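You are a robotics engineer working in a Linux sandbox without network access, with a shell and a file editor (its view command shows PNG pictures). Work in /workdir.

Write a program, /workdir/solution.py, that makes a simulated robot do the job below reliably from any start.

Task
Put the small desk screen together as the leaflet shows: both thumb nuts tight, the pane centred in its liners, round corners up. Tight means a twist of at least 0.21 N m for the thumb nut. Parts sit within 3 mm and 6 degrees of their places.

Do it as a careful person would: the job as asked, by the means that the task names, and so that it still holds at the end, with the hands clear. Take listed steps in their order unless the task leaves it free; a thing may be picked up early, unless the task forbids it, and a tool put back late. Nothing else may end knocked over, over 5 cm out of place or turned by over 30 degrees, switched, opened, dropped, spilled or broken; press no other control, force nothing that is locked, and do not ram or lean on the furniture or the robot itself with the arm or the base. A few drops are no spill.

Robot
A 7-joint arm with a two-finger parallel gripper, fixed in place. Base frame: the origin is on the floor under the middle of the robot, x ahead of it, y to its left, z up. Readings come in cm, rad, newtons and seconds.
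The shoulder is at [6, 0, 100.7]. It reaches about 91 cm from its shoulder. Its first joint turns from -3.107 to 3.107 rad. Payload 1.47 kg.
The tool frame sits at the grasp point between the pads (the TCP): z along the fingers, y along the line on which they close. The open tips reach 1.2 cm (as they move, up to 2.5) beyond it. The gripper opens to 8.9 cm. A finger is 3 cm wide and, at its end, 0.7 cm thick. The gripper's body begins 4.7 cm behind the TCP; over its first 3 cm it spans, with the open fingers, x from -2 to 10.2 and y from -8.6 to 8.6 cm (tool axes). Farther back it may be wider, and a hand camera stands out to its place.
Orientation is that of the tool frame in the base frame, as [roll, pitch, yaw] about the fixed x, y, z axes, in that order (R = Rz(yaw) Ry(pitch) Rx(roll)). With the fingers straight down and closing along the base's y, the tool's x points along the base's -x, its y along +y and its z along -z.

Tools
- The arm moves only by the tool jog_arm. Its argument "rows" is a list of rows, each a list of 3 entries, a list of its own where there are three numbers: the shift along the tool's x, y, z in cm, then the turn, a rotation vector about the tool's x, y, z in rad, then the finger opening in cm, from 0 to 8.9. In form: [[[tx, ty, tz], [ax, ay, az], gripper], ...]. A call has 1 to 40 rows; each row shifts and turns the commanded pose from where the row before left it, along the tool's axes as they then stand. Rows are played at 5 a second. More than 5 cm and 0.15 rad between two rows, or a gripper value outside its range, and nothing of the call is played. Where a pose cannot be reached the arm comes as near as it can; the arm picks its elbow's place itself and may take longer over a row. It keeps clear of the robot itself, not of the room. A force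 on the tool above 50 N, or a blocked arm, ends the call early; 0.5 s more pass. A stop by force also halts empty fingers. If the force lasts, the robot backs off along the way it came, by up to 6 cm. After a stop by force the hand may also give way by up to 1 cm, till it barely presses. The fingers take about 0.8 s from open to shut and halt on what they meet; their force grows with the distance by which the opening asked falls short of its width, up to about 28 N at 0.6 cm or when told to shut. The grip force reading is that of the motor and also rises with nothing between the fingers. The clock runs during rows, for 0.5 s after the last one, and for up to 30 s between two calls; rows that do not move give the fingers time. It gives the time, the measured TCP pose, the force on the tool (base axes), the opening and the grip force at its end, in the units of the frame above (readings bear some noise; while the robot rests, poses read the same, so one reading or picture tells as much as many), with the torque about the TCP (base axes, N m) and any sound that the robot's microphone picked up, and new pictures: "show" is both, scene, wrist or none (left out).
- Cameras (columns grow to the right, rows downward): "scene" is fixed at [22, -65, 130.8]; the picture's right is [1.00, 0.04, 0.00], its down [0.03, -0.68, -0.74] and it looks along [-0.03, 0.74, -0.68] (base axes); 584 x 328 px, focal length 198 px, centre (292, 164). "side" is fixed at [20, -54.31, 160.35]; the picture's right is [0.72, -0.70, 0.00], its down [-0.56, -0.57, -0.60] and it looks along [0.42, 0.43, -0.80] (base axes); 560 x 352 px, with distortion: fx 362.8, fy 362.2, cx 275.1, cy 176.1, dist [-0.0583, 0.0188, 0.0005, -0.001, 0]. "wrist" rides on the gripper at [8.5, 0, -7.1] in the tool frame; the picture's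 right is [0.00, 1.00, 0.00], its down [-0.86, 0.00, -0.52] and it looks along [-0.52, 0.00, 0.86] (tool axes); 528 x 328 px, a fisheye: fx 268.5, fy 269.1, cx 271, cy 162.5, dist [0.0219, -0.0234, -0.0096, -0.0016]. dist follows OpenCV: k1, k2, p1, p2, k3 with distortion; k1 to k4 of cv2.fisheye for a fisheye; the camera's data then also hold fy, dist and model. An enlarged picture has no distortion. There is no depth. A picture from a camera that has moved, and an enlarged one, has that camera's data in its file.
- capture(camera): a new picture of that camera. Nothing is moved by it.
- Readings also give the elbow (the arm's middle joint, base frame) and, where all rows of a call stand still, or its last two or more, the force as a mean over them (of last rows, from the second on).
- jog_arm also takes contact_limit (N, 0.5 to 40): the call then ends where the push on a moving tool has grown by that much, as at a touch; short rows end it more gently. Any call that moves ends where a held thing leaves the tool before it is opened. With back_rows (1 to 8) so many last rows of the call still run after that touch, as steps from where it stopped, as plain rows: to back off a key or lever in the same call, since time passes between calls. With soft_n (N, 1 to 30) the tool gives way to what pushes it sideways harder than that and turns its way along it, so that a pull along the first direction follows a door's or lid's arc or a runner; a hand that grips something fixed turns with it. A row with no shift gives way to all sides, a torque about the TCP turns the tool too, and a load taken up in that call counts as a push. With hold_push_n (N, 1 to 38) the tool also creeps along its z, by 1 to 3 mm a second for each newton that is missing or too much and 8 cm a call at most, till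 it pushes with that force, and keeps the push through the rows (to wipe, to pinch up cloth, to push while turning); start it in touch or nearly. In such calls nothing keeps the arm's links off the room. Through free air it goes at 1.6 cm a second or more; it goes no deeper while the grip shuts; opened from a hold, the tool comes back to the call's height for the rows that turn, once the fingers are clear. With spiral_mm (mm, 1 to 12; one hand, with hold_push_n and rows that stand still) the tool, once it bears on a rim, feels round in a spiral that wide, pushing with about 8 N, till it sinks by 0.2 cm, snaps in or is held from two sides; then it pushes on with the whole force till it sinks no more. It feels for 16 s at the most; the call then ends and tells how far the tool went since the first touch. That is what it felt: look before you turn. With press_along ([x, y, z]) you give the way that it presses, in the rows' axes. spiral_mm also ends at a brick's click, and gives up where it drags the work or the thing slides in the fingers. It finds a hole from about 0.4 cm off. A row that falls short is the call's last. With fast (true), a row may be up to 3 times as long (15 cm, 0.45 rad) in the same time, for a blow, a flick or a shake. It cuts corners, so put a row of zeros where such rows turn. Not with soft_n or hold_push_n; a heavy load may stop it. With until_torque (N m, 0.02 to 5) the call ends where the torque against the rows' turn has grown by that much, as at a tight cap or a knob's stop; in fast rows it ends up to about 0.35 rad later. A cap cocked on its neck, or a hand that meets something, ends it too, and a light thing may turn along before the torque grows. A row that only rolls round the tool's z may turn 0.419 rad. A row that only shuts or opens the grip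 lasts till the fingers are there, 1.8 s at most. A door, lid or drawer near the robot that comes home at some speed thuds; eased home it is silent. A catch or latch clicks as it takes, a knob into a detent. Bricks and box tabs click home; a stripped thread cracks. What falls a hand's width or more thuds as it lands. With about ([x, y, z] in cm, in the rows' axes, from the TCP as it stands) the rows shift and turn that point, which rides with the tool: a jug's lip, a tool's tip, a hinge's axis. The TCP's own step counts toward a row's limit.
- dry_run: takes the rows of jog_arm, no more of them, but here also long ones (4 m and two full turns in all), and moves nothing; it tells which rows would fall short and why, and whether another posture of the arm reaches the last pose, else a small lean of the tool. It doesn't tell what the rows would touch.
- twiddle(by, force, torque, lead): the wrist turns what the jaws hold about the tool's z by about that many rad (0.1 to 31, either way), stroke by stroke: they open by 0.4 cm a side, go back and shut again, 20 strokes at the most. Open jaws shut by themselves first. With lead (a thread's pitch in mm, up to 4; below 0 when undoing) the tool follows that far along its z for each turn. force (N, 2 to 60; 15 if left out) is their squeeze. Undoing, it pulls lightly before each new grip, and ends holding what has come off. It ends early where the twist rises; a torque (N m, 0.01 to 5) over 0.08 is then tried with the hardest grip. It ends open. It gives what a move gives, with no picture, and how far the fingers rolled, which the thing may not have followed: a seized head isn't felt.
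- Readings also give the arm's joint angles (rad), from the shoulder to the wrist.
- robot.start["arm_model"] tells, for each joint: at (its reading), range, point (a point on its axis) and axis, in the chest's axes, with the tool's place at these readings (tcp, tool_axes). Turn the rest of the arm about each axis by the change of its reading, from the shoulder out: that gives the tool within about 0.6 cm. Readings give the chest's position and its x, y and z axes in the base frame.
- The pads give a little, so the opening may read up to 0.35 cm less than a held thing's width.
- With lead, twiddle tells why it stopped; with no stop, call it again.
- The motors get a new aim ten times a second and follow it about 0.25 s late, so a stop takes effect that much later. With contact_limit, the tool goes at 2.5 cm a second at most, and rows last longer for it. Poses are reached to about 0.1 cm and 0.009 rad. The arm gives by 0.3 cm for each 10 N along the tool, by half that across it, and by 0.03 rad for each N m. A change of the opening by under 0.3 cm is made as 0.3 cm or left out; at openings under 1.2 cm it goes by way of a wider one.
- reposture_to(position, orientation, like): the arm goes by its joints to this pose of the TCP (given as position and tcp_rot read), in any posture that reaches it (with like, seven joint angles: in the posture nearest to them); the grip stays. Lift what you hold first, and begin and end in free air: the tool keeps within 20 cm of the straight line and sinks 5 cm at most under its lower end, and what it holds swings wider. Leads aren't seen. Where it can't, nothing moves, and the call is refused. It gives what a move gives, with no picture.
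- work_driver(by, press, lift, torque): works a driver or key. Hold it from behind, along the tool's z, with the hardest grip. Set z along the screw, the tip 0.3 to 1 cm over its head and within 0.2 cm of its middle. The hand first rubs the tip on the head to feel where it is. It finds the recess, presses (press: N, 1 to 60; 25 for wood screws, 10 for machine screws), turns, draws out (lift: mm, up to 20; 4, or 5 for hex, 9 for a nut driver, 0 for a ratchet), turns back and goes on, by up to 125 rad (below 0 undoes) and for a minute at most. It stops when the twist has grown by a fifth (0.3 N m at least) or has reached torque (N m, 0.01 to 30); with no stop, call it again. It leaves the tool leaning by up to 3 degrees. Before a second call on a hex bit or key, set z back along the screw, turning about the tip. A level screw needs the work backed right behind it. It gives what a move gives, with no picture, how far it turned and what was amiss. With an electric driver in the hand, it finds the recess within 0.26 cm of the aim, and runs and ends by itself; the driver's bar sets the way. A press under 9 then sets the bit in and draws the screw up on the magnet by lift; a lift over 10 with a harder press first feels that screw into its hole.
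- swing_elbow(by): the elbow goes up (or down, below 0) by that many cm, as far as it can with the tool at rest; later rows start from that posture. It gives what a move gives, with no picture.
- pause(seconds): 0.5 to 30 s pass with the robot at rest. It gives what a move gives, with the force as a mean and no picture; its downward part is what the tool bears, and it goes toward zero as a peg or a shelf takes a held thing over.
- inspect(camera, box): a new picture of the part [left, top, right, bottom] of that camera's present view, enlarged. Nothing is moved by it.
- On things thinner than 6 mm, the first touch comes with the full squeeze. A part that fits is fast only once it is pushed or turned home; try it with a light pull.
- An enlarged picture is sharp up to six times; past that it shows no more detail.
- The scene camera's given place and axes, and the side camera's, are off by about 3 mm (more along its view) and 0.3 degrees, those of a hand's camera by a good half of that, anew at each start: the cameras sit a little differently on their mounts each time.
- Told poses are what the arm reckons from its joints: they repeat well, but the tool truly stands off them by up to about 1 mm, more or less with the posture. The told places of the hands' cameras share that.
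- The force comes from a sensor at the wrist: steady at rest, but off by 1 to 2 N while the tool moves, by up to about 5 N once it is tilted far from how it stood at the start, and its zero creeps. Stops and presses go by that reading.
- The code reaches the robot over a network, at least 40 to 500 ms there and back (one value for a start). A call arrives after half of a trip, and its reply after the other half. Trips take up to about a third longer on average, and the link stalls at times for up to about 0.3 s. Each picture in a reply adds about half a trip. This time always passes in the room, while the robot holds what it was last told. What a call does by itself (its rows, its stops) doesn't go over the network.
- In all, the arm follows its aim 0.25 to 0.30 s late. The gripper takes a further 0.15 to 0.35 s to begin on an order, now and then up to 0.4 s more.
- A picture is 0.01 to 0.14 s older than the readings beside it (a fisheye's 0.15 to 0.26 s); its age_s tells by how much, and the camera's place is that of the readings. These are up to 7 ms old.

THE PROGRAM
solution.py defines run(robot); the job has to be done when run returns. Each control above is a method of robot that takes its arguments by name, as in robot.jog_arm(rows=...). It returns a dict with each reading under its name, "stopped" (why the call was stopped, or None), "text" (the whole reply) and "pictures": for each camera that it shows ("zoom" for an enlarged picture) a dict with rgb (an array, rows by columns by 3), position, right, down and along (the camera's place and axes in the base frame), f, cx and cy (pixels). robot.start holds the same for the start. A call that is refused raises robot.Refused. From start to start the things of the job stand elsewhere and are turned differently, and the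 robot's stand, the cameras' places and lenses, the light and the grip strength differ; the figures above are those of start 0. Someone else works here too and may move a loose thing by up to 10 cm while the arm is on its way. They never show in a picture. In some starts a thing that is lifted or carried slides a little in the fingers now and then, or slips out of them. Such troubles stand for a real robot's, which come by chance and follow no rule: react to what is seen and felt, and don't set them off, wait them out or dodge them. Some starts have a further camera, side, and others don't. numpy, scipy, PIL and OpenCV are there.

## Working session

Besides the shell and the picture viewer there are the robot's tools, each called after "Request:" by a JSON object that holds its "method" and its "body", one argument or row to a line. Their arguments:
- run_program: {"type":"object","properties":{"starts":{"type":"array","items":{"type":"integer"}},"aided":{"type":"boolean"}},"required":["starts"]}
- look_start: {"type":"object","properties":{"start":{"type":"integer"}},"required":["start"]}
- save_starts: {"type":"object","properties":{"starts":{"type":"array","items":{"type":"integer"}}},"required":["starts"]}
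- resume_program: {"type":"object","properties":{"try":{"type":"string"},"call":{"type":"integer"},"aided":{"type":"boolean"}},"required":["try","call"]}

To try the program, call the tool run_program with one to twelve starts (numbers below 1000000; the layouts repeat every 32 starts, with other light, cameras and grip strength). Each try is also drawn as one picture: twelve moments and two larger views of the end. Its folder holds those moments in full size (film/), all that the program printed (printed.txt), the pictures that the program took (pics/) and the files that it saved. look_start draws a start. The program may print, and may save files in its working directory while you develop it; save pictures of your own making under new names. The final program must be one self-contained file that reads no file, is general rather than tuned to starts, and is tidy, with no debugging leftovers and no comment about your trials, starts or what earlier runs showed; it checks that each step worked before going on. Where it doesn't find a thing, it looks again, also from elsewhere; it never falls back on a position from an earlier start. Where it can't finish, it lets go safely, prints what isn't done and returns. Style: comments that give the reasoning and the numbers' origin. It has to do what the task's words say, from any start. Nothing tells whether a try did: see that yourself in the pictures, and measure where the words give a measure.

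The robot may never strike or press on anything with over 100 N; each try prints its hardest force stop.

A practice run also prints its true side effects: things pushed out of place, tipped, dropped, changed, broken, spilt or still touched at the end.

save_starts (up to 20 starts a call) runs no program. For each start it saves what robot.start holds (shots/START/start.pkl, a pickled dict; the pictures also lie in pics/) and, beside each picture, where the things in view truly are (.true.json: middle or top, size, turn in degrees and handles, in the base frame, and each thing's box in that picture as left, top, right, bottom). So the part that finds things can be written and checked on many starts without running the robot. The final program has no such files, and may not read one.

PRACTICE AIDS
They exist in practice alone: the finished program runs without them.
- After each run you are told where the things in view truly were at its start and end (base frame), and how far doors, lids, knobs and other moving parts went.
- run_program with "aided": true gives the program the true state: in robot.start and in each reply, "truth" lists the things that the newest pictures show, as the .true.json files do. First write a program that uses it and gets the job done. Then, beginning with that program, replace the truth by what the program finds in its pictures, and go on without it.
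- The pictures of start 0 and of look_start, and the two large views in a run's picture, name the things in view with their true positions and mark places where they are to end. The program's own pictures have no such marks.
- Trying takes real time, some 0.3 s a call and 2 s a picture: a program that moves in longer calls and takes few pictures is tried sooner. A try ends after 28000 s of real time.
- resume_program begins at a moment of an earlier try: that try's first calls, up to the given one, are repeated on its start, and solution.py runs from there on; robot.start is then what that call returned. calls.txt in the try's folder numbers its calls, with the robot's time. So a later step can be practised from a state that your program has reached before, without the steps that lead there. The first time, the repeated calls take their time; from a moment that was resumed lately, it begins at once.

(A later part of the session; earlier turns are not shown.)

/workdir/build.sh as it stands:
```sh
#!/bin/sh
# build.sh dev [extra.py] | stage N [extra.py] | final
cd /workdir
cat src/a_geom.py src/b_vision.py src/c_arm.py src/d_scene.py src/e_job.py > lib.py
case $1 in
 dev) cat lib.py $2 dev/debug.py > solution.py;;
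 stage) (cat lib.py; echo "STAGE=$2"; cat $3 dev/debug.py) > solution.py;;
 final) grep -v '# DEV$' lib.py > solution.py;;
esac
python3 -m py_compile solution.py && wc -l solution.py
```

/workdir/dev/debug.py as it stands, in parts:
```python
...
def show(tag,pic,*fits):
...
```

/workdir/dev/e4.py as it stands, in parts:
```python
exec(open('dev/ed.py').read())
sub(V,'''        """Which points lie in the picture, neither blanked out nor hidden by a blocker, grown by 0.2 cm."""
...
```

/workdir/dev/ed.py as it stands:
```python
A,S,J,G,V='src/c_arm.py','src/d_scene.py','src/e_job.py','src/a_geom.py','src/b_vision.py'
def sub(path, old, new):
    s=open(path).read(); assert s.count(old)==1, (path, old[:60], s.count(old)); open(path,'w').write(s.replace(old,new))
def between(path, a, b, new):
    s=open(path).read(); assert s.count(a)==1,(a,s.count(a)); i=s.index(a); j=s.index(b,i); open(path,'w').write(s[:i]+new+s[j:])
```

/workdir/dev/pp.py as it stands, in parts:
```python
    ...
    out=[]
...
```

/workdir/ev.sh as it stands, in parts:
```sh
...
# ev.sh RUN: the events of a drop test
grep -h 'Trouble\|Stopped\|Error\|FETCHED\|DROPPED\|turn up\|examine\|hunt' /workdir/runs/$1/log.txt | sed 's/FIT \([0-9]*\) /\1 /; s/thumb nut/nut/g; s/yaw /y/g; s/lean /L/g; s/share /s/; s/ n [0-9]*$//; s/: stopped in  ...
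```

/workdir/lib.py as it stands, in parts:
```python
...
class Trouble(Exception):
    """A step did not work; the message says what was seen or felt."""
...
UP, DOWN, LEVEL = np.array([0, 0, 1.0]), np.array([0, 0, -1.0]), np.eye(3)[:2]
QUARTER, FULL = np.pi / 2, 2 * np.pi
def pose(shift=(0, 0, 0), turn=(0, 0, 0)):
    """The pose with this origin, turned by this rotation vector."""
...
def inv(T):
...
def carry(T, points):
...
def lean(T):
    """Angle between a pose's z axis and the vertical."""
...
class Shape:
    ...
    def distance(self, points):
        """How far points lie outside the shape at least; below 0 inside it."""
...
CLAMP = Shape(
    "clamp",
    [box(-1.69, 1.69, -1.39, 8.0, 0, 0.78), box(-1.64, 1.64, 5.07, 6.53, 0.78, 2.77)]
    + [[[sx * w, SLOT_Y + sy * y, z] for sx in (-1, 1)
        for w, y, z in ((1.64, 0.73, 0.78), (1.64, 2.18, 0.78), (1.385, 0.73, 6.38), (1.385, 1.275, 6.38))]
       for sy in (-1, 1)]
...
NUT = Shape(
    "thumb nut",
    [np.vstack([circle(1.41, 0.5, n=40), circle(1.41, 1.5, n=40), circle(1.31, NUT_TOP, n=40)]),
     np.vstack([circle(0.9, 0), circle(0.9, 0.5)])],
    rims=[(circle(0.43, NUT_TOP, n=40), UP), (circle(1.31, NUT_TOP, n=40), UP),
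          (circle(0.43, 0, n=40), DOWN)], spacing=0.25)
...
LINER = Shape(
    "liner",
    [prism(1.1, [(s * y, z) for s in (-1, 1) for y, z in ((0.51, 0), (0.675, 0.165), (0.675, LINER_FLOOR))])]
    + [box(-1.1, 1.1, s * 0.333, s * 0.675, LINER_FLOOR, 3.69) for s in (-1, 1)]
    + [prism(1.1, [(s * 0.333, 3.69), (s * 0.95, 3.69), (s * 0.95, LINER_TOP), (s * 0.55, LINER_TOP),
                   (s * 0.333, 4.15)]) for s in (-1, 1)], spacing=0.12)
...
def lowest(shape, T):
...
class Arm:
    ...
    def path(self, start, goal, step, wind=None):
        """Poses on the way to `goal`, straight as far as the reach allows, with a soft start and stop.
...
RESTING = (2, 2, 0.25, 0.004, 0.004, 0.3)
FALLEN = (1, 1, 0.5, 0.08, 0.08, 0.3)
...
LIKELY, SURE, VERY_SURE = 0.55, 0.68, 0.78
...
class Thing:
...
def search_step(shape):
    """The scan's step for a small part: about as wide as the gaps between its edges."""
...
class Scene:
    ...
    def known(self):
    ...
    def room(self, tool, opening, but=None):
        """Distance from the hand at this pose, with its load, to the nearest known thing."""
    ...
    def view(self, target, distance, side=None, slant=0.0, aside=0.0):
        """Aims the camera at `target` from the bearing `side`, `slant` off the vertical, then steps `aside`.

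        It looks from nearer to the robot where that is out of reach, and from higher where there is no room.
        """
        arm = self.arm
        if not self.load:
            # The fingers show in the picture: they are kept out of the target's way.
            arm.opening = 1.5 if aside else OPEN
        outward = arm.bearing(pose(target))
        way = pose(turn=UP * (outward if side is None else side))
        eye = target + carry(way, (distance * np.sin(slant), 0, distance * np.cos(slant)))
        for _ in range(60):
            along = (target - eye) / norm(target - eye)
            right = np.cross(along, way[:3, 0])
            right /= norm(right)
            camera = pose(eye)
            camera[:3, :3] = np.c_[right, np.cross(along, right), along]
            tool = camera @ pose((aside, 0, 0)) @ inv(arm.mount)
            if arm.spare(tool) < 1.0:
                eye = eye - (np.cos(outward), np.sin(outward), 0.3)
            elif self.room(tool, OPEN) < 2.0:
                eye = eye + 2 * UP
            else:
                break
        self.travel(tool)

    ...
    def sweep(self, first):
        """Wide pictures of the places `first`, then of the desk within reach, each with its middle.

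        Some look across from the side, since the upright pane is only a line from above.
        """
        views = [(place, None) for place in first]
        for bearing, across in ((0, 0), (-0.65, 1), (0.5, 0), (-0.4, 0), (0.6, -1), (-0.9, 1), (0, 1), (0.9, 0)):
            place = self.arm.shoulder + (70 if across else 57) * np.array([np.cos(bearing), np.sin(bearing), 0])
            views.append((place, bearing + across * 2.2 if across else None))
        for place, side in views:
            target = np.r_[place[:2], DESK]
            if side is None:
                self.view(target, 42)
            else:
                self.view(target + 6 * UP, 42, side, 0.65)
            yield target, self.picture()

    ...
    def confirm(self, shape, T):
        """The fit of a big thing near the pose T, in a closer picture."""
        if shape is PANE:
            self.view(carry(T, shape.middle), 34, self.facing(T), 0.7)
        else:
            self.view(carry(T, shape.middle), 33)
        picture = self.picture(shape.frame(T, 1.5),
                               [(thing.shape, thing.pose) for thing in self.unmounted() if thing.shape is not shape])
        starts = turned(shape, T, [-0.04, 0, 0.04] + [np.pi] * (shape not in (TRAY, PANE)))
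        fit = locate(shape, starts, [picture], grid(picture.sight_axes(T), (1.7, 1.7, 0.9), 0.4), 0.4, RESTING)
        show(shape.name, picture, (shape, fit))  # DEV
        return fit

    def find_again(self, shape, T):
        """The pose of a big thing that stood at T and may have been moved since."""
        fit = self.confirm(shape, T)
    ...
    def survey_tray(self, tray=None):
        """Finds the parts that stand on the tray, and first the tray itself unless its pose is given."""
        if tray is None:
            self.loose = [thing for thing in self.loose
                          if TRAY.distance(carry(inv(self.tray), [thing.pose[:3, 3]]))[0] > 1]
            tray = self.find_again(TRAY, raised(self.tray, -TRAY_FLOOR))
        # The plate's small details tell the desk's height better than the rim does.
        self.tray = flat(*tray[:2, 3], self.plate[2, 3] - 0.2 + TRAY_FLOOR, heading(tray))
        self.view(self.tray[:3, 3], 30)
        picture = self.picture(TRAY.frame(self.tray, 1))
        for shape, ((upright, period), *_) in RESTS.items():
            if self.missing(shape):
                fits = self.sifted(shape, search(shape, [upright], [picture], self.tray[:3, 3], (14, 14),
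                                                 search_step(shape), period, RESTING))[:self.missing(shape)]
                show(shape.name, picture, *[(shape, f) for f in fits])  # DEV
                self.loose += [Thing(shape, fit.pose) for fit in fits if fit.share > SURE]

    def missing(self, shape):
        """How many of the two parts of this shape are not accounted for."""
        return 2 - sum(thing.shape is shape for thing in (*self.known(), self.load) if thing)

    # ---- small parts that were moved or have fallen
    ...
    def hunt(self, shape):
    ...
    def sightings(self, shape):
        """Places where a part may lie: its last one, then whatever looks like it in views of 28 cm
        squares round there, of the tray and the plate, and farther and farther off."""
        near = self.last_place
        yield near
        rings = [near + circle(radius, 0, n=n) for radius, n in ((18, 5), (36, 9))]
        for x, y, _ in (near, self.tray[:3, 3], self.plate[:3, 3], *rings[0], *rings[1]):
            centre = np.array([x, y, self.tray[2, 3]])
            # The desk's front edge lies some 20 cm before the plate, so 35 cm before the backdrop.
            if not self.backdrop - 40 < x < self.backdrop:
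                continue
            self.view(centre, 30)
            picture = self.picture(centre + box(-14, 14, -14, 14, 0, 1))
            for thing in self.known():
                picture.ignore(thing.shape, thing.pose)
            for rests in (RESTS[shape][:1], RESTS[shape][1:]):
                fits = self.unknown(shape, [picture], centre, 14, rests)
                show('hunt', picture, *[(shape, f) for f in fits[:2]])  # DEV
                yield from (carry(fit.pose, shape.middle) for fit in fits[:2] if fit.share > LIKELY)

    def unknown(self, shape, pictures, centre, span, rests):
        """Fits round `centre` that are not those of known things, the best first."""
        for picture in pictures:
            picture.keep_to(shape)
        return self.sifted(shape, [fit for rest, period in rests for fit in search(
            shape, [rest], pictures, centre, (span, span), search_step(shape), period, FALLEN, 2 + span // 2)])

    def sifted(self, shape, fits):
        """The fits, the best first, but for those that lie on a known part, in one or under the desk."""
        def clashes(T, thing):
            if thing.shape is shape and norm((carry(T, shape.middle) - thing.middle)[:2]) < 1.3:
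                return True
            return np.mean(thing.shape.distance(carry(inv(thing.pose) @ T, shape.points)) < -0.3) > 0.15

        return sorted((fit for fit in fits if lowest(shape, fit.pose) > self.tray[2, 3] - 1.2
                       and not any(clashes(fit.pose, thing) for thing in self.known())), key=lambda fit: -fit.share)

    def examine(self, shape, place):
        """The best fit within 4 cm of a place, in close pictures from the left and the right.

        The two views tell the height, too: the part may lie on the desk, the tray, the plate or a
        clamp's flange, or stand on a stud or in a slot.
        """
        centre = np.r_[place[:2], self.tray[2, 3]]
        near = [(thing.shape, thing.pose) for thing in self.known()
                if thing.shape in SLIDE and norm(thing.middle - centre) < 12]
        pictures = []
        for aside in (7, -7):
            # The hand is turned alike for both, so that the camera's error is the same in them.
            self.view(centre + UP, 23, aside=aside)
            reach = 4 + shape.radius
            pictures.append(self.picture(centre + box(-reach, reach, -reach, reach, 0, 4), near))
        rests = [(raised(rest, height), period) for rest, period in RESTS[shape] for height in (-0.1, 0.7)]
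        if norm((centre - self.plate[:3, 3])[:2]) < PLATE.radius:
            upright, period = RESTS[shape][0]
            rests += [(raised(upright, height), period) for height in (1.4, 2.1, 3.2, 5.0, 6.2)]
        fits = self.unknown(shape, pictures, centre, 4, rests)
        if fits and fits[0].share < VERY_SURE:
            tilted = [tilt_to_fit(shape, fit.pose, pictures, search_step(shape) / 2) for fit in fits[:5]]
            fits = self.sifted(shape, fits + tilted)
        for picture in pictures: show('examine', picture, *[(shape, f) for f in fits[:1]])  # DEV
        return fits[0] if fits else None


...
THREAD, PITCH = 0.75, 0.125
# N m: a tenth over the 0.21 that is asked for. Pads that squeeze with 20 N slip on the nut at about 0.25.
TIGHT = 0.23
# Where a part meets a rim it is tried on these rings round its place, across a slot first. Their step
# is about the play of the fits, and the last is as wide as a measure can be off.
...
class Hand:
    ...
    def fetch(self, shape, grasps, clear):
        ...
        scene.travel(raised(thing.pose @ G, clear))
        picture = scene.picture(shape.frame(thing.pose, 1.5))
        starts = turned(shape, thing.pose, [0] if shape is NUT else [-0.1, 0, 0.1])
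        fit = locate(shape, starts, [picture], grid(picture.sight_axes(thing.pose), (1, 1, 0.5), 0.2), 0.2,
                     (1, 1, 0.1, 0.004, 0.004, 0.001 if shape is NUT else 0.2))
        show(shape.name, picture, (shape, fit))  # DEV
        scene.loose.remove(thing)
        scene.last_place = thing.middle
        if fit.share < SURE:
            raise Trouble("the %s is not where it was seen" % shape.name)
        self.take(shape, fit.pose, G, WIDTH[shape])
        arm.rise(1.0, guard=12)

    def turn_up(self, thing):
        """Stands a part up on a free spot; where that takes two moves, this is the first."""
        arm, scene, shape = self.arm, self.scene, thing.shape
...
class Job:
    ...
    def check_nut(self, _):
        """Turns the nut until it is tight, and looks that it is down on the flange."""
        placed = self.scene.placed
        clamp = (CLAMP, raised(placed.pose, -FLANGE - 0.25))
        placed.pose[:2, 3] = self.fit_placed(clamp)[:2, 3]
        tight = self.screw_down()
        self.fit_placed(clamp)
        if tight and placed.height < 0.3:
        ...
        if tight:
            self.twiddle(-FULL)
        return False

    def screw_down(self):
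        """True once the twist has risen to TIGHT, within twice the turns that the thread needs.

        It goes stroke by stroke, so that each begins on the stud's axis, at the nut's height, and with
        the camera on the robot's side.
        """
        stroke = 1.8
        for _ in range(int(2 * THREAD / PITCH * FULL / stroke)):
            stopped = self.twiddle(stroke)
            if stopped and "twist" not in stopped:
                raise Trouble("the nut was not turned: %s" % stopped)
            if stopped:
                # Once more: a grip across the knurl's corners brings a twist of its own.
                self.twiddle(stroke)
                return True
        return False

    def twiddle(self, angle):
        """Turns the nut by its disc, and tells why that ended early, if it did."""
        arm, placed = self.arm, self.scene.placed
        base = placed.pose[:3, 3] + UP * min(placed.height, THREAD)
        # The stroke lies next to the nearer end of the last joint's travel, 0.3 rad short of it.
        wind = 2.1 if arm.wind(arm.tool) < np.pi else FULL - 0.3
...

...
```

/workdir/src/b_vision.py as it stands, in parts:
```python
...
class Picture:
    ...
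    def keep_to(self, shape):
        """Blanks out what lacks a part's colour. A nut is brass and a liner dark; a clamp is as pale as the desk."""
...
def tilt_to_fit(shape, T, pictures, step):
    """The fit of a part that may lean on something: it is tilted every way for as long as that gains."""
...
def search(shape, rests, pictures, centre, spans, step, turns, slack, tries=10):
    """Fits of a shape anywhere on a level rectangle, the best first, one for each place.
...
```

```bash
cd /workdir && for s in 15 49 52 53; do echo "== $s"; grep -h twid runs/025_start$s/log.txt | sed 's/p=.*g=/g=/; s/q3,7=[^ ]* //' | tail -7 | cut -c1-330; done; echo; grep -h twid runs/024_start52/log.txt | sed 's/p=.*g=/g=/; s/q3,7=[^ ]* //' | sed -n '19,26p' | cut -c1-330; cat dev/tq.py
```

```text
== 15
  #107 twid n=0 {'by': 1.8, 'lead': np.float64(1.25), 'force': 25, 'torque': 0.08} t=385.0 g=0.0 ['mean force: [0.41, 0.08, -0.15]', 'fingers rolled: 0.017', 'strokes: 2', 'stopped: the twist at the wrist rose to the torque asked for']
  #152 twid n=0 {'by': -1.5, 'lead': np.float64(-1.25), 'force': 25, 'torque': 0.4} t=446.1 g=0.0 ['mean force: [0.53, 0.13, -0.17]', 'fingers rolled: -1.501', 'strokes: 2']
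  #155 twid n=0 {'by': 1.8, 'lead': np.float64(1.25), 'force': 25, 'torque': 0.25} t=456.2 g=0.0 ['mean force: [0.5, 0.13, -0.26]', 'fingers rolled: 1.798', 'strokes: 2']
  #158 twid n=0 {'by': 1.8, 'lead': np.float64(1.25), 'force': 25, 'torque': 0.25} t=474.2 g=0.2 ['mean force: [0.47, 0.02, -0.21]', 'fingers rolled: 0.297', 'strokes: 2', 'stopped: the twist at the wrist rose to the torque asked for']
  #161 twid n=0 {'by': -1.5, 'lead': np.float64(-1.25), 'force': 25, 'torque': 0.4} t=497.6 g=0.0 ['mean force: [0.51, 0.16, -0.17]', 'fingers rolled: -1.501', 'strokes: 2']
  #164 twid n=0 {'by': 1.8, 'lead': np.float64(1.25), 'force': 25, 'torque': 0.23} t=507.7 g=0.1 ['mean force: [0.79, 0.08, -0.28]', 'fingers rolled: 1.798', 'strokes: 2']
  #167 twid n=0 {'by': 1.8, 'lead': np.float64(1.25), 'force': 25, 'torque': 0.23} t=537.5 g=0.1 ['mean force: [0.47, 0.0, 0.04]', 'fingers rolled: 1.344', 'strokes: 4', 'stopped: the twist at the wrist rose to the torque asked for']
== 49
  #105 twid n=0 {'by': 1.8, 'lead': np.float64(1.25), 'force': 25, 'torque': 0.08} t=385.5 g=0.1 ['mean force: [0.44, -0.64, 0.87]', 'fingers rolled: 0.035', 'strokes: 2', 'stopped: the twist at the wrist rose to the torque asked for']
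  #150 twid n=0 {'by': -1.5, 'lead': np.float64(-1.25), 'force': 25, 'torque': 0.4} t=438.4 g=0.0 ['mean force: [-0.58, -0.96, 0.45]', 'fingers rolled: -1.501', 'strokes: 2']
  #154 twid n=0 {'by': 1.8, 'lead': np.float64(1.25), 'force': 25, 'torque': 0.25} t=455.8 g=0.1 ['mean force: [-0.01, -1.01, 0.59]', 'fingers rolled: 1.798', 'strokes: 2']
  #157 twid n=0 {'by': 1.8, 'lead': np.float64(1.25), 'force': 25, 'torque': 0.25} t=473.0 g=0.0 ['mean force: [-0.05, -0.97, 0.43]', 'fingers rolled: 0.017', 'strokes: 2', 'stopped: the twist at the wrist rose to the torque asked for']
  #160 twid n=0 {'by': -1.5, 'lead': np.float64(-1.25), 'force': 25, 'torque': 0.4} t=481.8 g=0.0 ['mean force: [0.32, -0.94, 0.2]', 'fingers rolled: -1.501', 'strokes: 2']
  #163 twid n=0 {'by': 1.8, 'lead': np.float64(1.25), 'force': 25, 'torque': 0.23} t=494.8 g=0.0 ['mean force: [0.2, -0.88, 0.47]', 'fingers rolled: 1.798', 'strokes: 2']
  #166 twid n=0 {'by': 1.8, 'lead': np.float64(1.25), 'force': 25, 'torque': 0.23} t=512.6 g=0.1 ['mean force: [-0.12, -0.44, 0.83]', 'fingers rolled: 0.297', 'strokes: 2', 'stopped: the twist at the wrist rose to the torque asked for']
== 52
  #120 twid n=0 {'by': 1.8, 'lead': np.float64(1.25), 'force': 25, 'torque': 0.08} t=564.6 g=0.0 ['mean force: [-0.06, 0.86, 0.55]', 'fingers rolled: 1.798', 'strokes: 3']
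  #122 twid n=0 {'by': 1.8, 'lead': np.float64(1.25), 'force': 25, 'torque': 0.08} t=579.5 g=0.0 ['mean force: [0.81, 0.72, 0.28]', 'fingers rolled: 0.017', 'strokes: 2', 'stopped: the twist at the wrist rose to the torque asked for']
  #167 twid n=0 {'by': -1.5, 'lead': np.float64(-1.25), 'force': 25, 'torque': 0.4} t=634.7 g=0.1 ['mean force: [0.72, 0.72, 0.3]', 'fingers rolled: -1.501', 'strokes: 2']
  #170 twid n=0 {'by': 1.8, 'lead': np.float64(1.25), 'force': 25, 'torque': 0.25} t=658.4 g=0.1 ['mean force: [0.25, 1.0, 0.47]', 'fingers rolled: 1.798', 'strokes: 3']
  #173 twid n=0 {'by': 1.8, 'lead': np.float64(1.25), 'force': 25, 'torque': 0.25} t=677.0 g=0.1 ['mean force: [0.51, 1.05, 0.25]', 'fingers rolled: 0.017', 'strokes: 2', 'stopped: the twist at the wrist rose to the torque asked for']
  #176 twid n=0 {'by': -1.5, 'lead': np.float64(-1.25), 'force': 25, 'torque': 0.4} t=701.1 g=0.1 ['mean force: [0.41, 1.11, 0.3]', 'fingers rolled: -1.501', 'strokes: 2']
  #179 twid n=0 {'by': 1.8, 'lead': np.float64(1.25), 'force': 25, 'torque': 0.23} t=719.1 g=0.1 ['mean force: [0.39, 0.97, 0.25]', 'fingers rolled: 1.1', 'strokes: 3', 'stopped: the twist at the wrist rose to the torque asked for']
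== 53
  #104 twid n=0 {'by': 1.8, 'lead': np.float64(1.25), 'force': 25, 'torque': 0.08} t=403.3 g=0.1 ['mean force: [-0.05, -0.13, 0.23]', 'fingers rolled: 1.798', 'strokes: 2']
  #106 twid n=0 {'by': 1.8, 'lead': np.float64(1.25), 'force': 25, 'torque': 0.08} t=421.0 g=0.0 ['mean force: [-0.03, -0.11, 0.48]', 'fingers rolled: 0.017', 'strokes: 2', 'stopped: the twist at the wrist rose to the torque asked for']
  #151 twid n=0 {'by': -1.5, 'lead': np.float64(-1.25), 'force': 25, 'torque': 0.4} t=493.4 g=0.0 ['mean force: [-0.23, -0.27, 0.18]', 'fingers rolled: -1.501', 'strokes: 2']
  #155 twid n=0 {'by': 1.8, 'lead': np.float64(1.25), 'force': 25, 'torque': 0.25} t=519.6 g=0.2 ['mean force: [-0.28, -0.18, 0.47]', 'fingers rolled: 1.082', 'strokes: 3', 'stopped: the twist at the wrist rose to the torque asked for']
  #158 twid n=0 {'by': -1.5, 'lead': np.float64(-1.25), 'force': 25, 'torque': 0.4} t=533.9 g=0.1 ['mean force: [-0.15, -0.18, 0.05]', 'fingers rolled: -1.501', 'strokes: 2']
  #161 twid n=0 {'by': 1.8, 'lead': np.float64(1.25), 'force': 25, 'torque': 0.23} t=548.3 g=0.1 ['mean force: [-0.12, 0.1, 0.53]', 'fingers rolled: 1.798', 'strokes: 2']
  #164 twid n=0 {'by': 1.8, 'lead': np.float64(1.25), 'force': 25, 'torque': 0.23} t=568.6 g=0.1 ['mean force: [-0.13, -0.19, 0.34]', 'fingers rolled: 0.367', 'strokes: 2', 'stopped: the twist at the wrist rose to the torque asked for']

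  #132 twid n=0 {'by': 1.8, 'lead': np.float64(1.25), 'force': 25, 'torque': 0.3} t=568.2 g=0.1 ['mean force: [0.8, 0.73, 0.59]', 'fingers rolled: 1.798', 'strokes: 3']
  #134 twid n=0 {'by': 1.8, 'lead': np.float64(1.25), 'force': 25, 'torque': 0.3} t=587.0 g=0.1 ['mean force: [0.7, 0.74, 0.37]', 'fingers rolled: 1.798', 'strokes: 3']
  #136 twid n=0 {'by': 1.8, 'lead': np.float64(1.25), 'force': 25, 'torque': 0.3} t=605.7 g=0.1 ['mean force: [0.93, 0.82, 0.35]', 'fingers rolled: 1.798', 'strokes: 3']
  #138 twid n=0 {'by': 1.8, 'lead': np.float64(1.25), 'force': 25, 'torque': 0.3} t=625.3 g=0.1 ['mean force: [0.67, 0.91, 0.5]', 'fingers rolled: 1.798', 'strokes: 3']
  #140 twid n=0 {'by': 1.8, 'lead': np.float64(1.25), 'force': 25, 'torque': 0.3} t=653.3 g=0.2 ['mean force: [0.6, 0.63, 0.4]', 'fingers rolled: 1.798', 'strokes: 4']
  #142 twid n=0 {'by': 1.8, 'lead': np.float64(1.25), 'force': 25, 'torque': 0.3} t=673.1 g=0.1 ['mean force: [0.03, 1.32, -0.05]', 'fingers rolled: 1.798', 'strokes: 3']
  #144 twid n=0 {'by': 1.8, 'lead': np.float64(1.25), 'force': 25, 'torque': 0.3} t=692.8 g=0.0 ['mean force: [0.88, 0.93, -0.18]', 'fingers rolled: 1.798', 'strokes: 3']
  #146 twid n=0 {'by': 1.8, 'lead': np.float64(1.25), 'force': 25, 'torque': 0.3} t=712.3 g=0.1 ['mean force: [1.03, 0.88, -0.41]', 'fingers rolled: 1.798', 'strokes: 3']
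TMAX=900
def dev_extra(job,steps):
    global TIGHT
    arm,scene=job.arm,job.scene
    def ang():
        r=job.robot.capture(camera='wrist'); p=scene.placed.pose[:3,3]
        n=[t for t in r['truth'] if 'nut' in t['name']]
        t=min(n,key=lambda t:norm(np.array(t['centre'])[:2]-p[:2])); pl=[q for q in r['truth'] if 'plate' in q['name']]
        return t['yaw'],t['centre'],pl[0]['yaw'] if pl else None
    def own(n,step,**k):
        base=scene.placed.pose[:3,3]
        wind=0.4 if arm.wind(arm.tool)<np.pi else FULL-2.1
        arm.move(arm.leaning(grasp(base+0.7*UP,arm.bearing(scene.placed.pose)+np.pi+(2.1 if wind<1 else FULL-.3),WIDTH[NUT]),base,0),wind=2.1 if wind<1 else FULL-.3)
        arm.play([arm.aim]*2); z=arm.reply['wrist_torque'][2]; arm.grip(0); log('OWN zero',z,'shut',arm.reply['wrist_torque'],arm.force,arm.reply['grip_force'],ang())
        for i in range(n):
            T=arm.aim@pose(turn=(0,0,step)); arm.play([arm.aim@pose(turn=(0,0,step/2)),T],**k); a=arm.reply['wrist_torque'][2]-z
            arm.play([arm.aim]*3)
            log('OWN',i,'tq %.2f %.2f'%(a,arm.reply['wrist_torque'][2]-z),arm.force,'q7 %.2f'%arm.reply['joint angles'][6],ang()[::2])
        arm.grip(3.8); log('OWN open',ang())
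    def check(_):
        global TIGHT
        placed=scene.placed; clamp=(CLAMP,raised(placed.pose,-FLANGE-0.25))
        placed.pose[:2,3]=job.fit_placed(clamp)[:2,3]
        TIGHT=0.08; job.screw_down(); log('SEATED',ang())
        own(12,0.12)
        for tq in (0.25,0.23):
            TIGHT=0.4; log('undo',job.twiddle(-1.5),ang()); TIGHT=tq
            for i in range(4):
                s=job.twiddle(1.8); log('REDO',tq,s,ang())
                if s: break
        own(3,0.12)
        raise RuntimeError('done')
    return [steps[0],(steps[2][0],steps[2][1],check)+steps[2][3:]]
```

```bash
cd /workdir && grep -h twid runs/02[2-5]_*/log.txt | sed "s/.*'fingers rolled: [-0-9.]*', 'strokes: [0-9]*'//" | sort | uniq -c | sort -rn | cut -c1-250; for s in 15 52; do echo == $s; grep -h twid runs/024_start$s/log.txt | sed "s/.*t=\([0-9.]*\) .*'fingers rolled: /\1 /; s/strokes: //; s/stopped: //" | cut -c1-120 | sed -n '15,60p' | tr '\n' ' ' | tr -d "'"; echo; done
```

```text
   1036 ]
     45 , 'stopped: the twist at the wrist rose to the torque asked for']
      2     stopped = self.twiddle(stroke)
      1 , 'stopped: the grip shut on nothing']
      1 , 'stopped: it turns too hard, or the strokes slip, at about 0.29 N m']
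      1   File "solution.py", line 1584, in twiddle
      1   File "solution.py", line 1582, in twiddle
      1     reply = arm.note(self.robot.twiddle(by=angle, lead=np.sign(angle) * 10 * PITCH, force=25, torque=TIGHT))
== 15
406.9 1.798, 2] 418.8 1.798, 2] 430.9 1.798, 2] 443.0 1.798, 2] 455.1 1.798, 2] 467.0 1.798, 2] 479.1 1.798, 2] 492.4 1.798, 2] 505.2 1.798, 2] 517.6 1.798, 2] 530.0 1.798, 2] 543.4 1.798, 2] 566.0 1.798, 3] 578.0 1.798, 2] 600.6 1.798, 3] 613.0 1.798, 2] 634.7 1.798, 3] 653.9 1.798, 2] 667.2 1.798, 2] 680.3 1.798, 2] 693.6 1.798, 2] 706.6 1.798, 2] 719.7 1.798, 2] 742.6 1.798, 3] 755.2 1.798, 2] 768.6 1.798, 2] 782.0 1.798, 2] 795.0 1.798, 2] 808.4 1.798, 2] 820.2 1.798, 2] 833.3 1.798, 2] 846.6 1.798, 2] 859.2 1.798, 2] 872.8 1.798, 2] 886.2 1.798, 2] 899.6 1.798, 2] 912.9 1.798, 2] 925.9 1.798, 2] 939.6 1.798, 2] 953.1 1.798, 2] 966.4 1.798, 2] 979.8 1.798, 2] 993.7 1.798, 2] 1007.3 1.798, 2] 1020.9 1.798, 2] 1033.9 1.798, 2] 
== 52
493.4 1.798, 3] 511.8 1.798, 3] 531.2 1.798, 3] 549.8 1.798, 3] 568.2 1.798, 3] 587.0 1.798, 3] 605.7 1.798, 3] 625.3 1.798, 3] 653.3 1.798, 4] 673.1 1.798, 3] 692.8 1.798, 3] 712.3 1.798, 3] 732.0 1.798, 3] 752.1 1.798, 3] 779.0 1.745, 4, it turns too hard, or the strokes slip, at about 0.29 N m] 827.4 1.798, 3] 846.9 1.798, 3] 866.6 1.798, 3] 894.1 1.798, 3] 913.4 1.798, 3] 941.1 1.798, 3] 959.9 1.798, 3] 987.6 1.798, 3] 1015.1 1.798, 3] 1034.8 1.798, 3] 1063.0 1.798, 3] 1081.9 1.798, 3] 1113.5 0.349, 1, the grip shut on nothing] 1160.4 1.798, 3] 1180.0 1.798, 3] 1207.5 1.798, 3] 1235.5 1.798, 3] 1255.8 1.798, 3] 1276.5 1.798, 3] 1304.2 1.798, 3] 1332.1 1.798, 3] 1351.6 1.798, 3] 1380.9 1.798, 3] 1409.0 1.798, 3] 1437.0 1.798, 3] 1448.7 1.798, 2] 1478.8 1.798, 3] 1498.5 1.798, 3]     stopped = self.twiddle(stroke)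   File "solution.py", line 1582, in twiddle 
```

```bash
cd /workdir && cat > dev/e5.py <<'E'
exec(open('dev/ed.py').read())
between(S,'''            if self.missing(shape):
                fits = self.sifted(shape, search(''','    def missing(','''            if self.missing(shape):
                fits = search(shape, [upright], [picture], self.tray[:3, 3], (14, 14), search_step(shape), period,
                              RESTING)
                show(shape.name, picture, *[(shape, f) for f in fits[:2]])  # DEV
                # A doubtful one is left to the closer look of a hunt.
                for fit in fits:
                    if fit.share > VERY_SURE and self.missing(shape) and self.is_new(shape, fit.pose):
                        self.loose.append(Thing(shape, fit.pose))

''')
between(S,'    def unknown(','    def examine(','''    def unknown(self, shape, pictures, centre, span, rests):
        """Fits round `centre` that are not those of known things, the best first."""
        for picture in pictures:
            picture.keep_to(shape)
        fits = [fit for rest, period in rests for fit in search(
            shape, [rest], pictures, centre, (span, span), search_step(shape), period, FALLEN, 2 + span // 2)]
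        return sorted((fit for fit in fits if self.is_new(shape, fit.pose)), key=lambda fit: -fit.share)

    def on_desk(self, point):
        """The desk's front edge lies 21 cm before the plate's middle, so 35 cm before the backdrop."""
        return self.backdrop - 36 < point[0] < self.backdrop + 3 and point[2] > self.tray[2, 3] - 1.2

    def is_new(self, shape, T):
        """Whether a part could lie at T: on the desk, not in a known thing, nor on the edges of its twin."""
        for thing in self.known():
            margin, most = (0.5, 0.4) if thing.shape is shape else (-0.3, 0.15)
            if np.mean(thing.shape.distance(carry(inv(thing.pose) @ T, shape.points)) < margin) > most:
                return False
        return self.on_desk(np.r_[carry(T, shape.middle)[:2], lowest(shape, T)])

''')
sub(S,'''            # The desk's front edge lies some 20 cm before the plate, so 35 cm before the backdrop.
            if not self.backdrop - 40 < x < self.backdrop:
                continue
''','''            if not self.on_desk(centre):
                continue
''')
sub(S,'''            fits = self.sifted(shape, fits + tilted)
        for picture in pictures: show('examine', picture, *[(shape, f) for f in fits[:1]])  # DEV
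        return fits[0] if fits else None''','''            fits += [fit for fit in tilted if self.is_new(shape, fit.pose)]
        for picture in pictures: show('examine', picture, *[(shape, f) for f in sorted(fits, key=lambda f: -f.share)[:1]])  # DEV
        return max(fits, key=lambda fit: fit.share, default=None)''')
sub(S,'''        It looks from nearer to the robot where that is out of reach, and from higher where there is no room.
''','''        It looks from nearer to the robot where that is out of reach, from farther out where the wrist
        would meet the robot's own base, and from higher where there is no room.
''')
sub(S,'''        for _ in range(60):
            along =''','''        outside = np.array([np.cos(outward), np.sin(outward), 0])
        eye = eye + outside * max(0, 40 - (eye - arm.shoulder) @ outside)
        for _ in range(60):
            along =''')
sub(S,"eye = eye - (np.cos(outward), np.sin(outward), 0.3)","eye = eye - outside - 0.3 * UP")
sub(J,'''        show(shape.name, picture, (shape, fit))  # DEV
        scene.loose.remove(thing)
        scene.last_place = thing.middle
        if fit.share < SURE:
''','''        if fit.share < SURE:
            fit = tilt_to_fit(shape, thing.pose, [picture], 0.15)
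        show(shape.name, picture, (shape, fit))  # DEV
        scene.loose.remove(thing)
        scene.last_place = thing.middle
        if fit.share < SURE or lean(fit.pose) > 0.35:
''')
sub(J,'''# N m: a tenth over the 0.21 that is asked for. Pads that squeeze with 20 N slip on the nut at about 0.25.
TIGHT = 0.23
''','''TIGHT = 0.21  # N m, as the task says
''')
between(J,'    def screw_down(','        """Turns the nut by its disc','''    def screw_down(self):
        """True once the twist has risen to TIGHT, within twice the turns that the thread needs.

        It goes stroke by stroke, so that each begins on the stud's axis, at the nut's height, and with
        the camera on the robot's side.
        """
        stroke = 1.8
        needed = THREAD / PITCH * FULL / stroke
        for count in range(int(2 * needed)):
            # A tenth more to be safe, unless that is never reached: a grip of 20 N slips at about 0.25 N m.
            torque = TIGHT * (1.1 if count < 1.5 * needed else 1)
            stopped = self.twiddle(stroke, torque)
            if stopped and "twist" not in stopped:
                raise Trouble("the nut was not turned: %s" % stopped)
            if stopped:
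                # Once more: a grip across the knurl's corners brings a twist of its own.
                self.twiddle(stroke, torque)
                return True
        return False

    def twiddle(self, angle, torque):
''')
sub(J,"force=25, torque=TIGHT))","force=25, torque=torque))")
sub(J,"self.twiddle(-FULL)","self.twiddle(-FULL, 2 * TIGHT)")
E
python3 dev/e5.py; grep -n "sifted" src/*.py; ./build.sh dev; python3 - <<'E'
import sys; sys.path.insert(0,'/workdir/dev')
from pp import *
# twin test
for shape,Ts in ((CLAMP,[pose((0,11.6,0),UP*np.pi),pose((1,0,0)),pose((3.4,0,0)),pose((0,1.2,0))]),(NUT,[pose((1,0,0)),pose((1.3,0,0)),pose((2.85,0,0)),pose((0,0,1.6))]),(LINER,[pose((1,0,0)),pose((0,1.2,0)),pose((0,1.9,0)),pose((2.2,0,0)),pose((1.5,1.5,0))])):
    print(shape.name,[round(float(np.mean(shape.distance(carry(T,shape.points))<0.5)),2) for T in Ts])
E
```

```text
1856 solution.py
clamp [0.82, 0.59, 0.26, 0.81]
thumb nut [0.69, 0.55, 0.14, 0.21]
liner [0.63, 0.5, 0.17, 0.37, 0.25]
```

```bash
cd /workdir && cat > dev/e6.py <<'E'
exec(open('dev/ed.py').read())
sub(S,'''        eye = eye + outside * max(0, 40 - (eye - arm.shoulder) @ outside)
''','''        if side is None:
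            eye = eye + outside * max(0, 40 - (eye - arm.shoulder) @ outside)
''')
E
python3 dev/e6.py; ./build.sh dev dev/drop.py
```

```text
1879 solution.py
```

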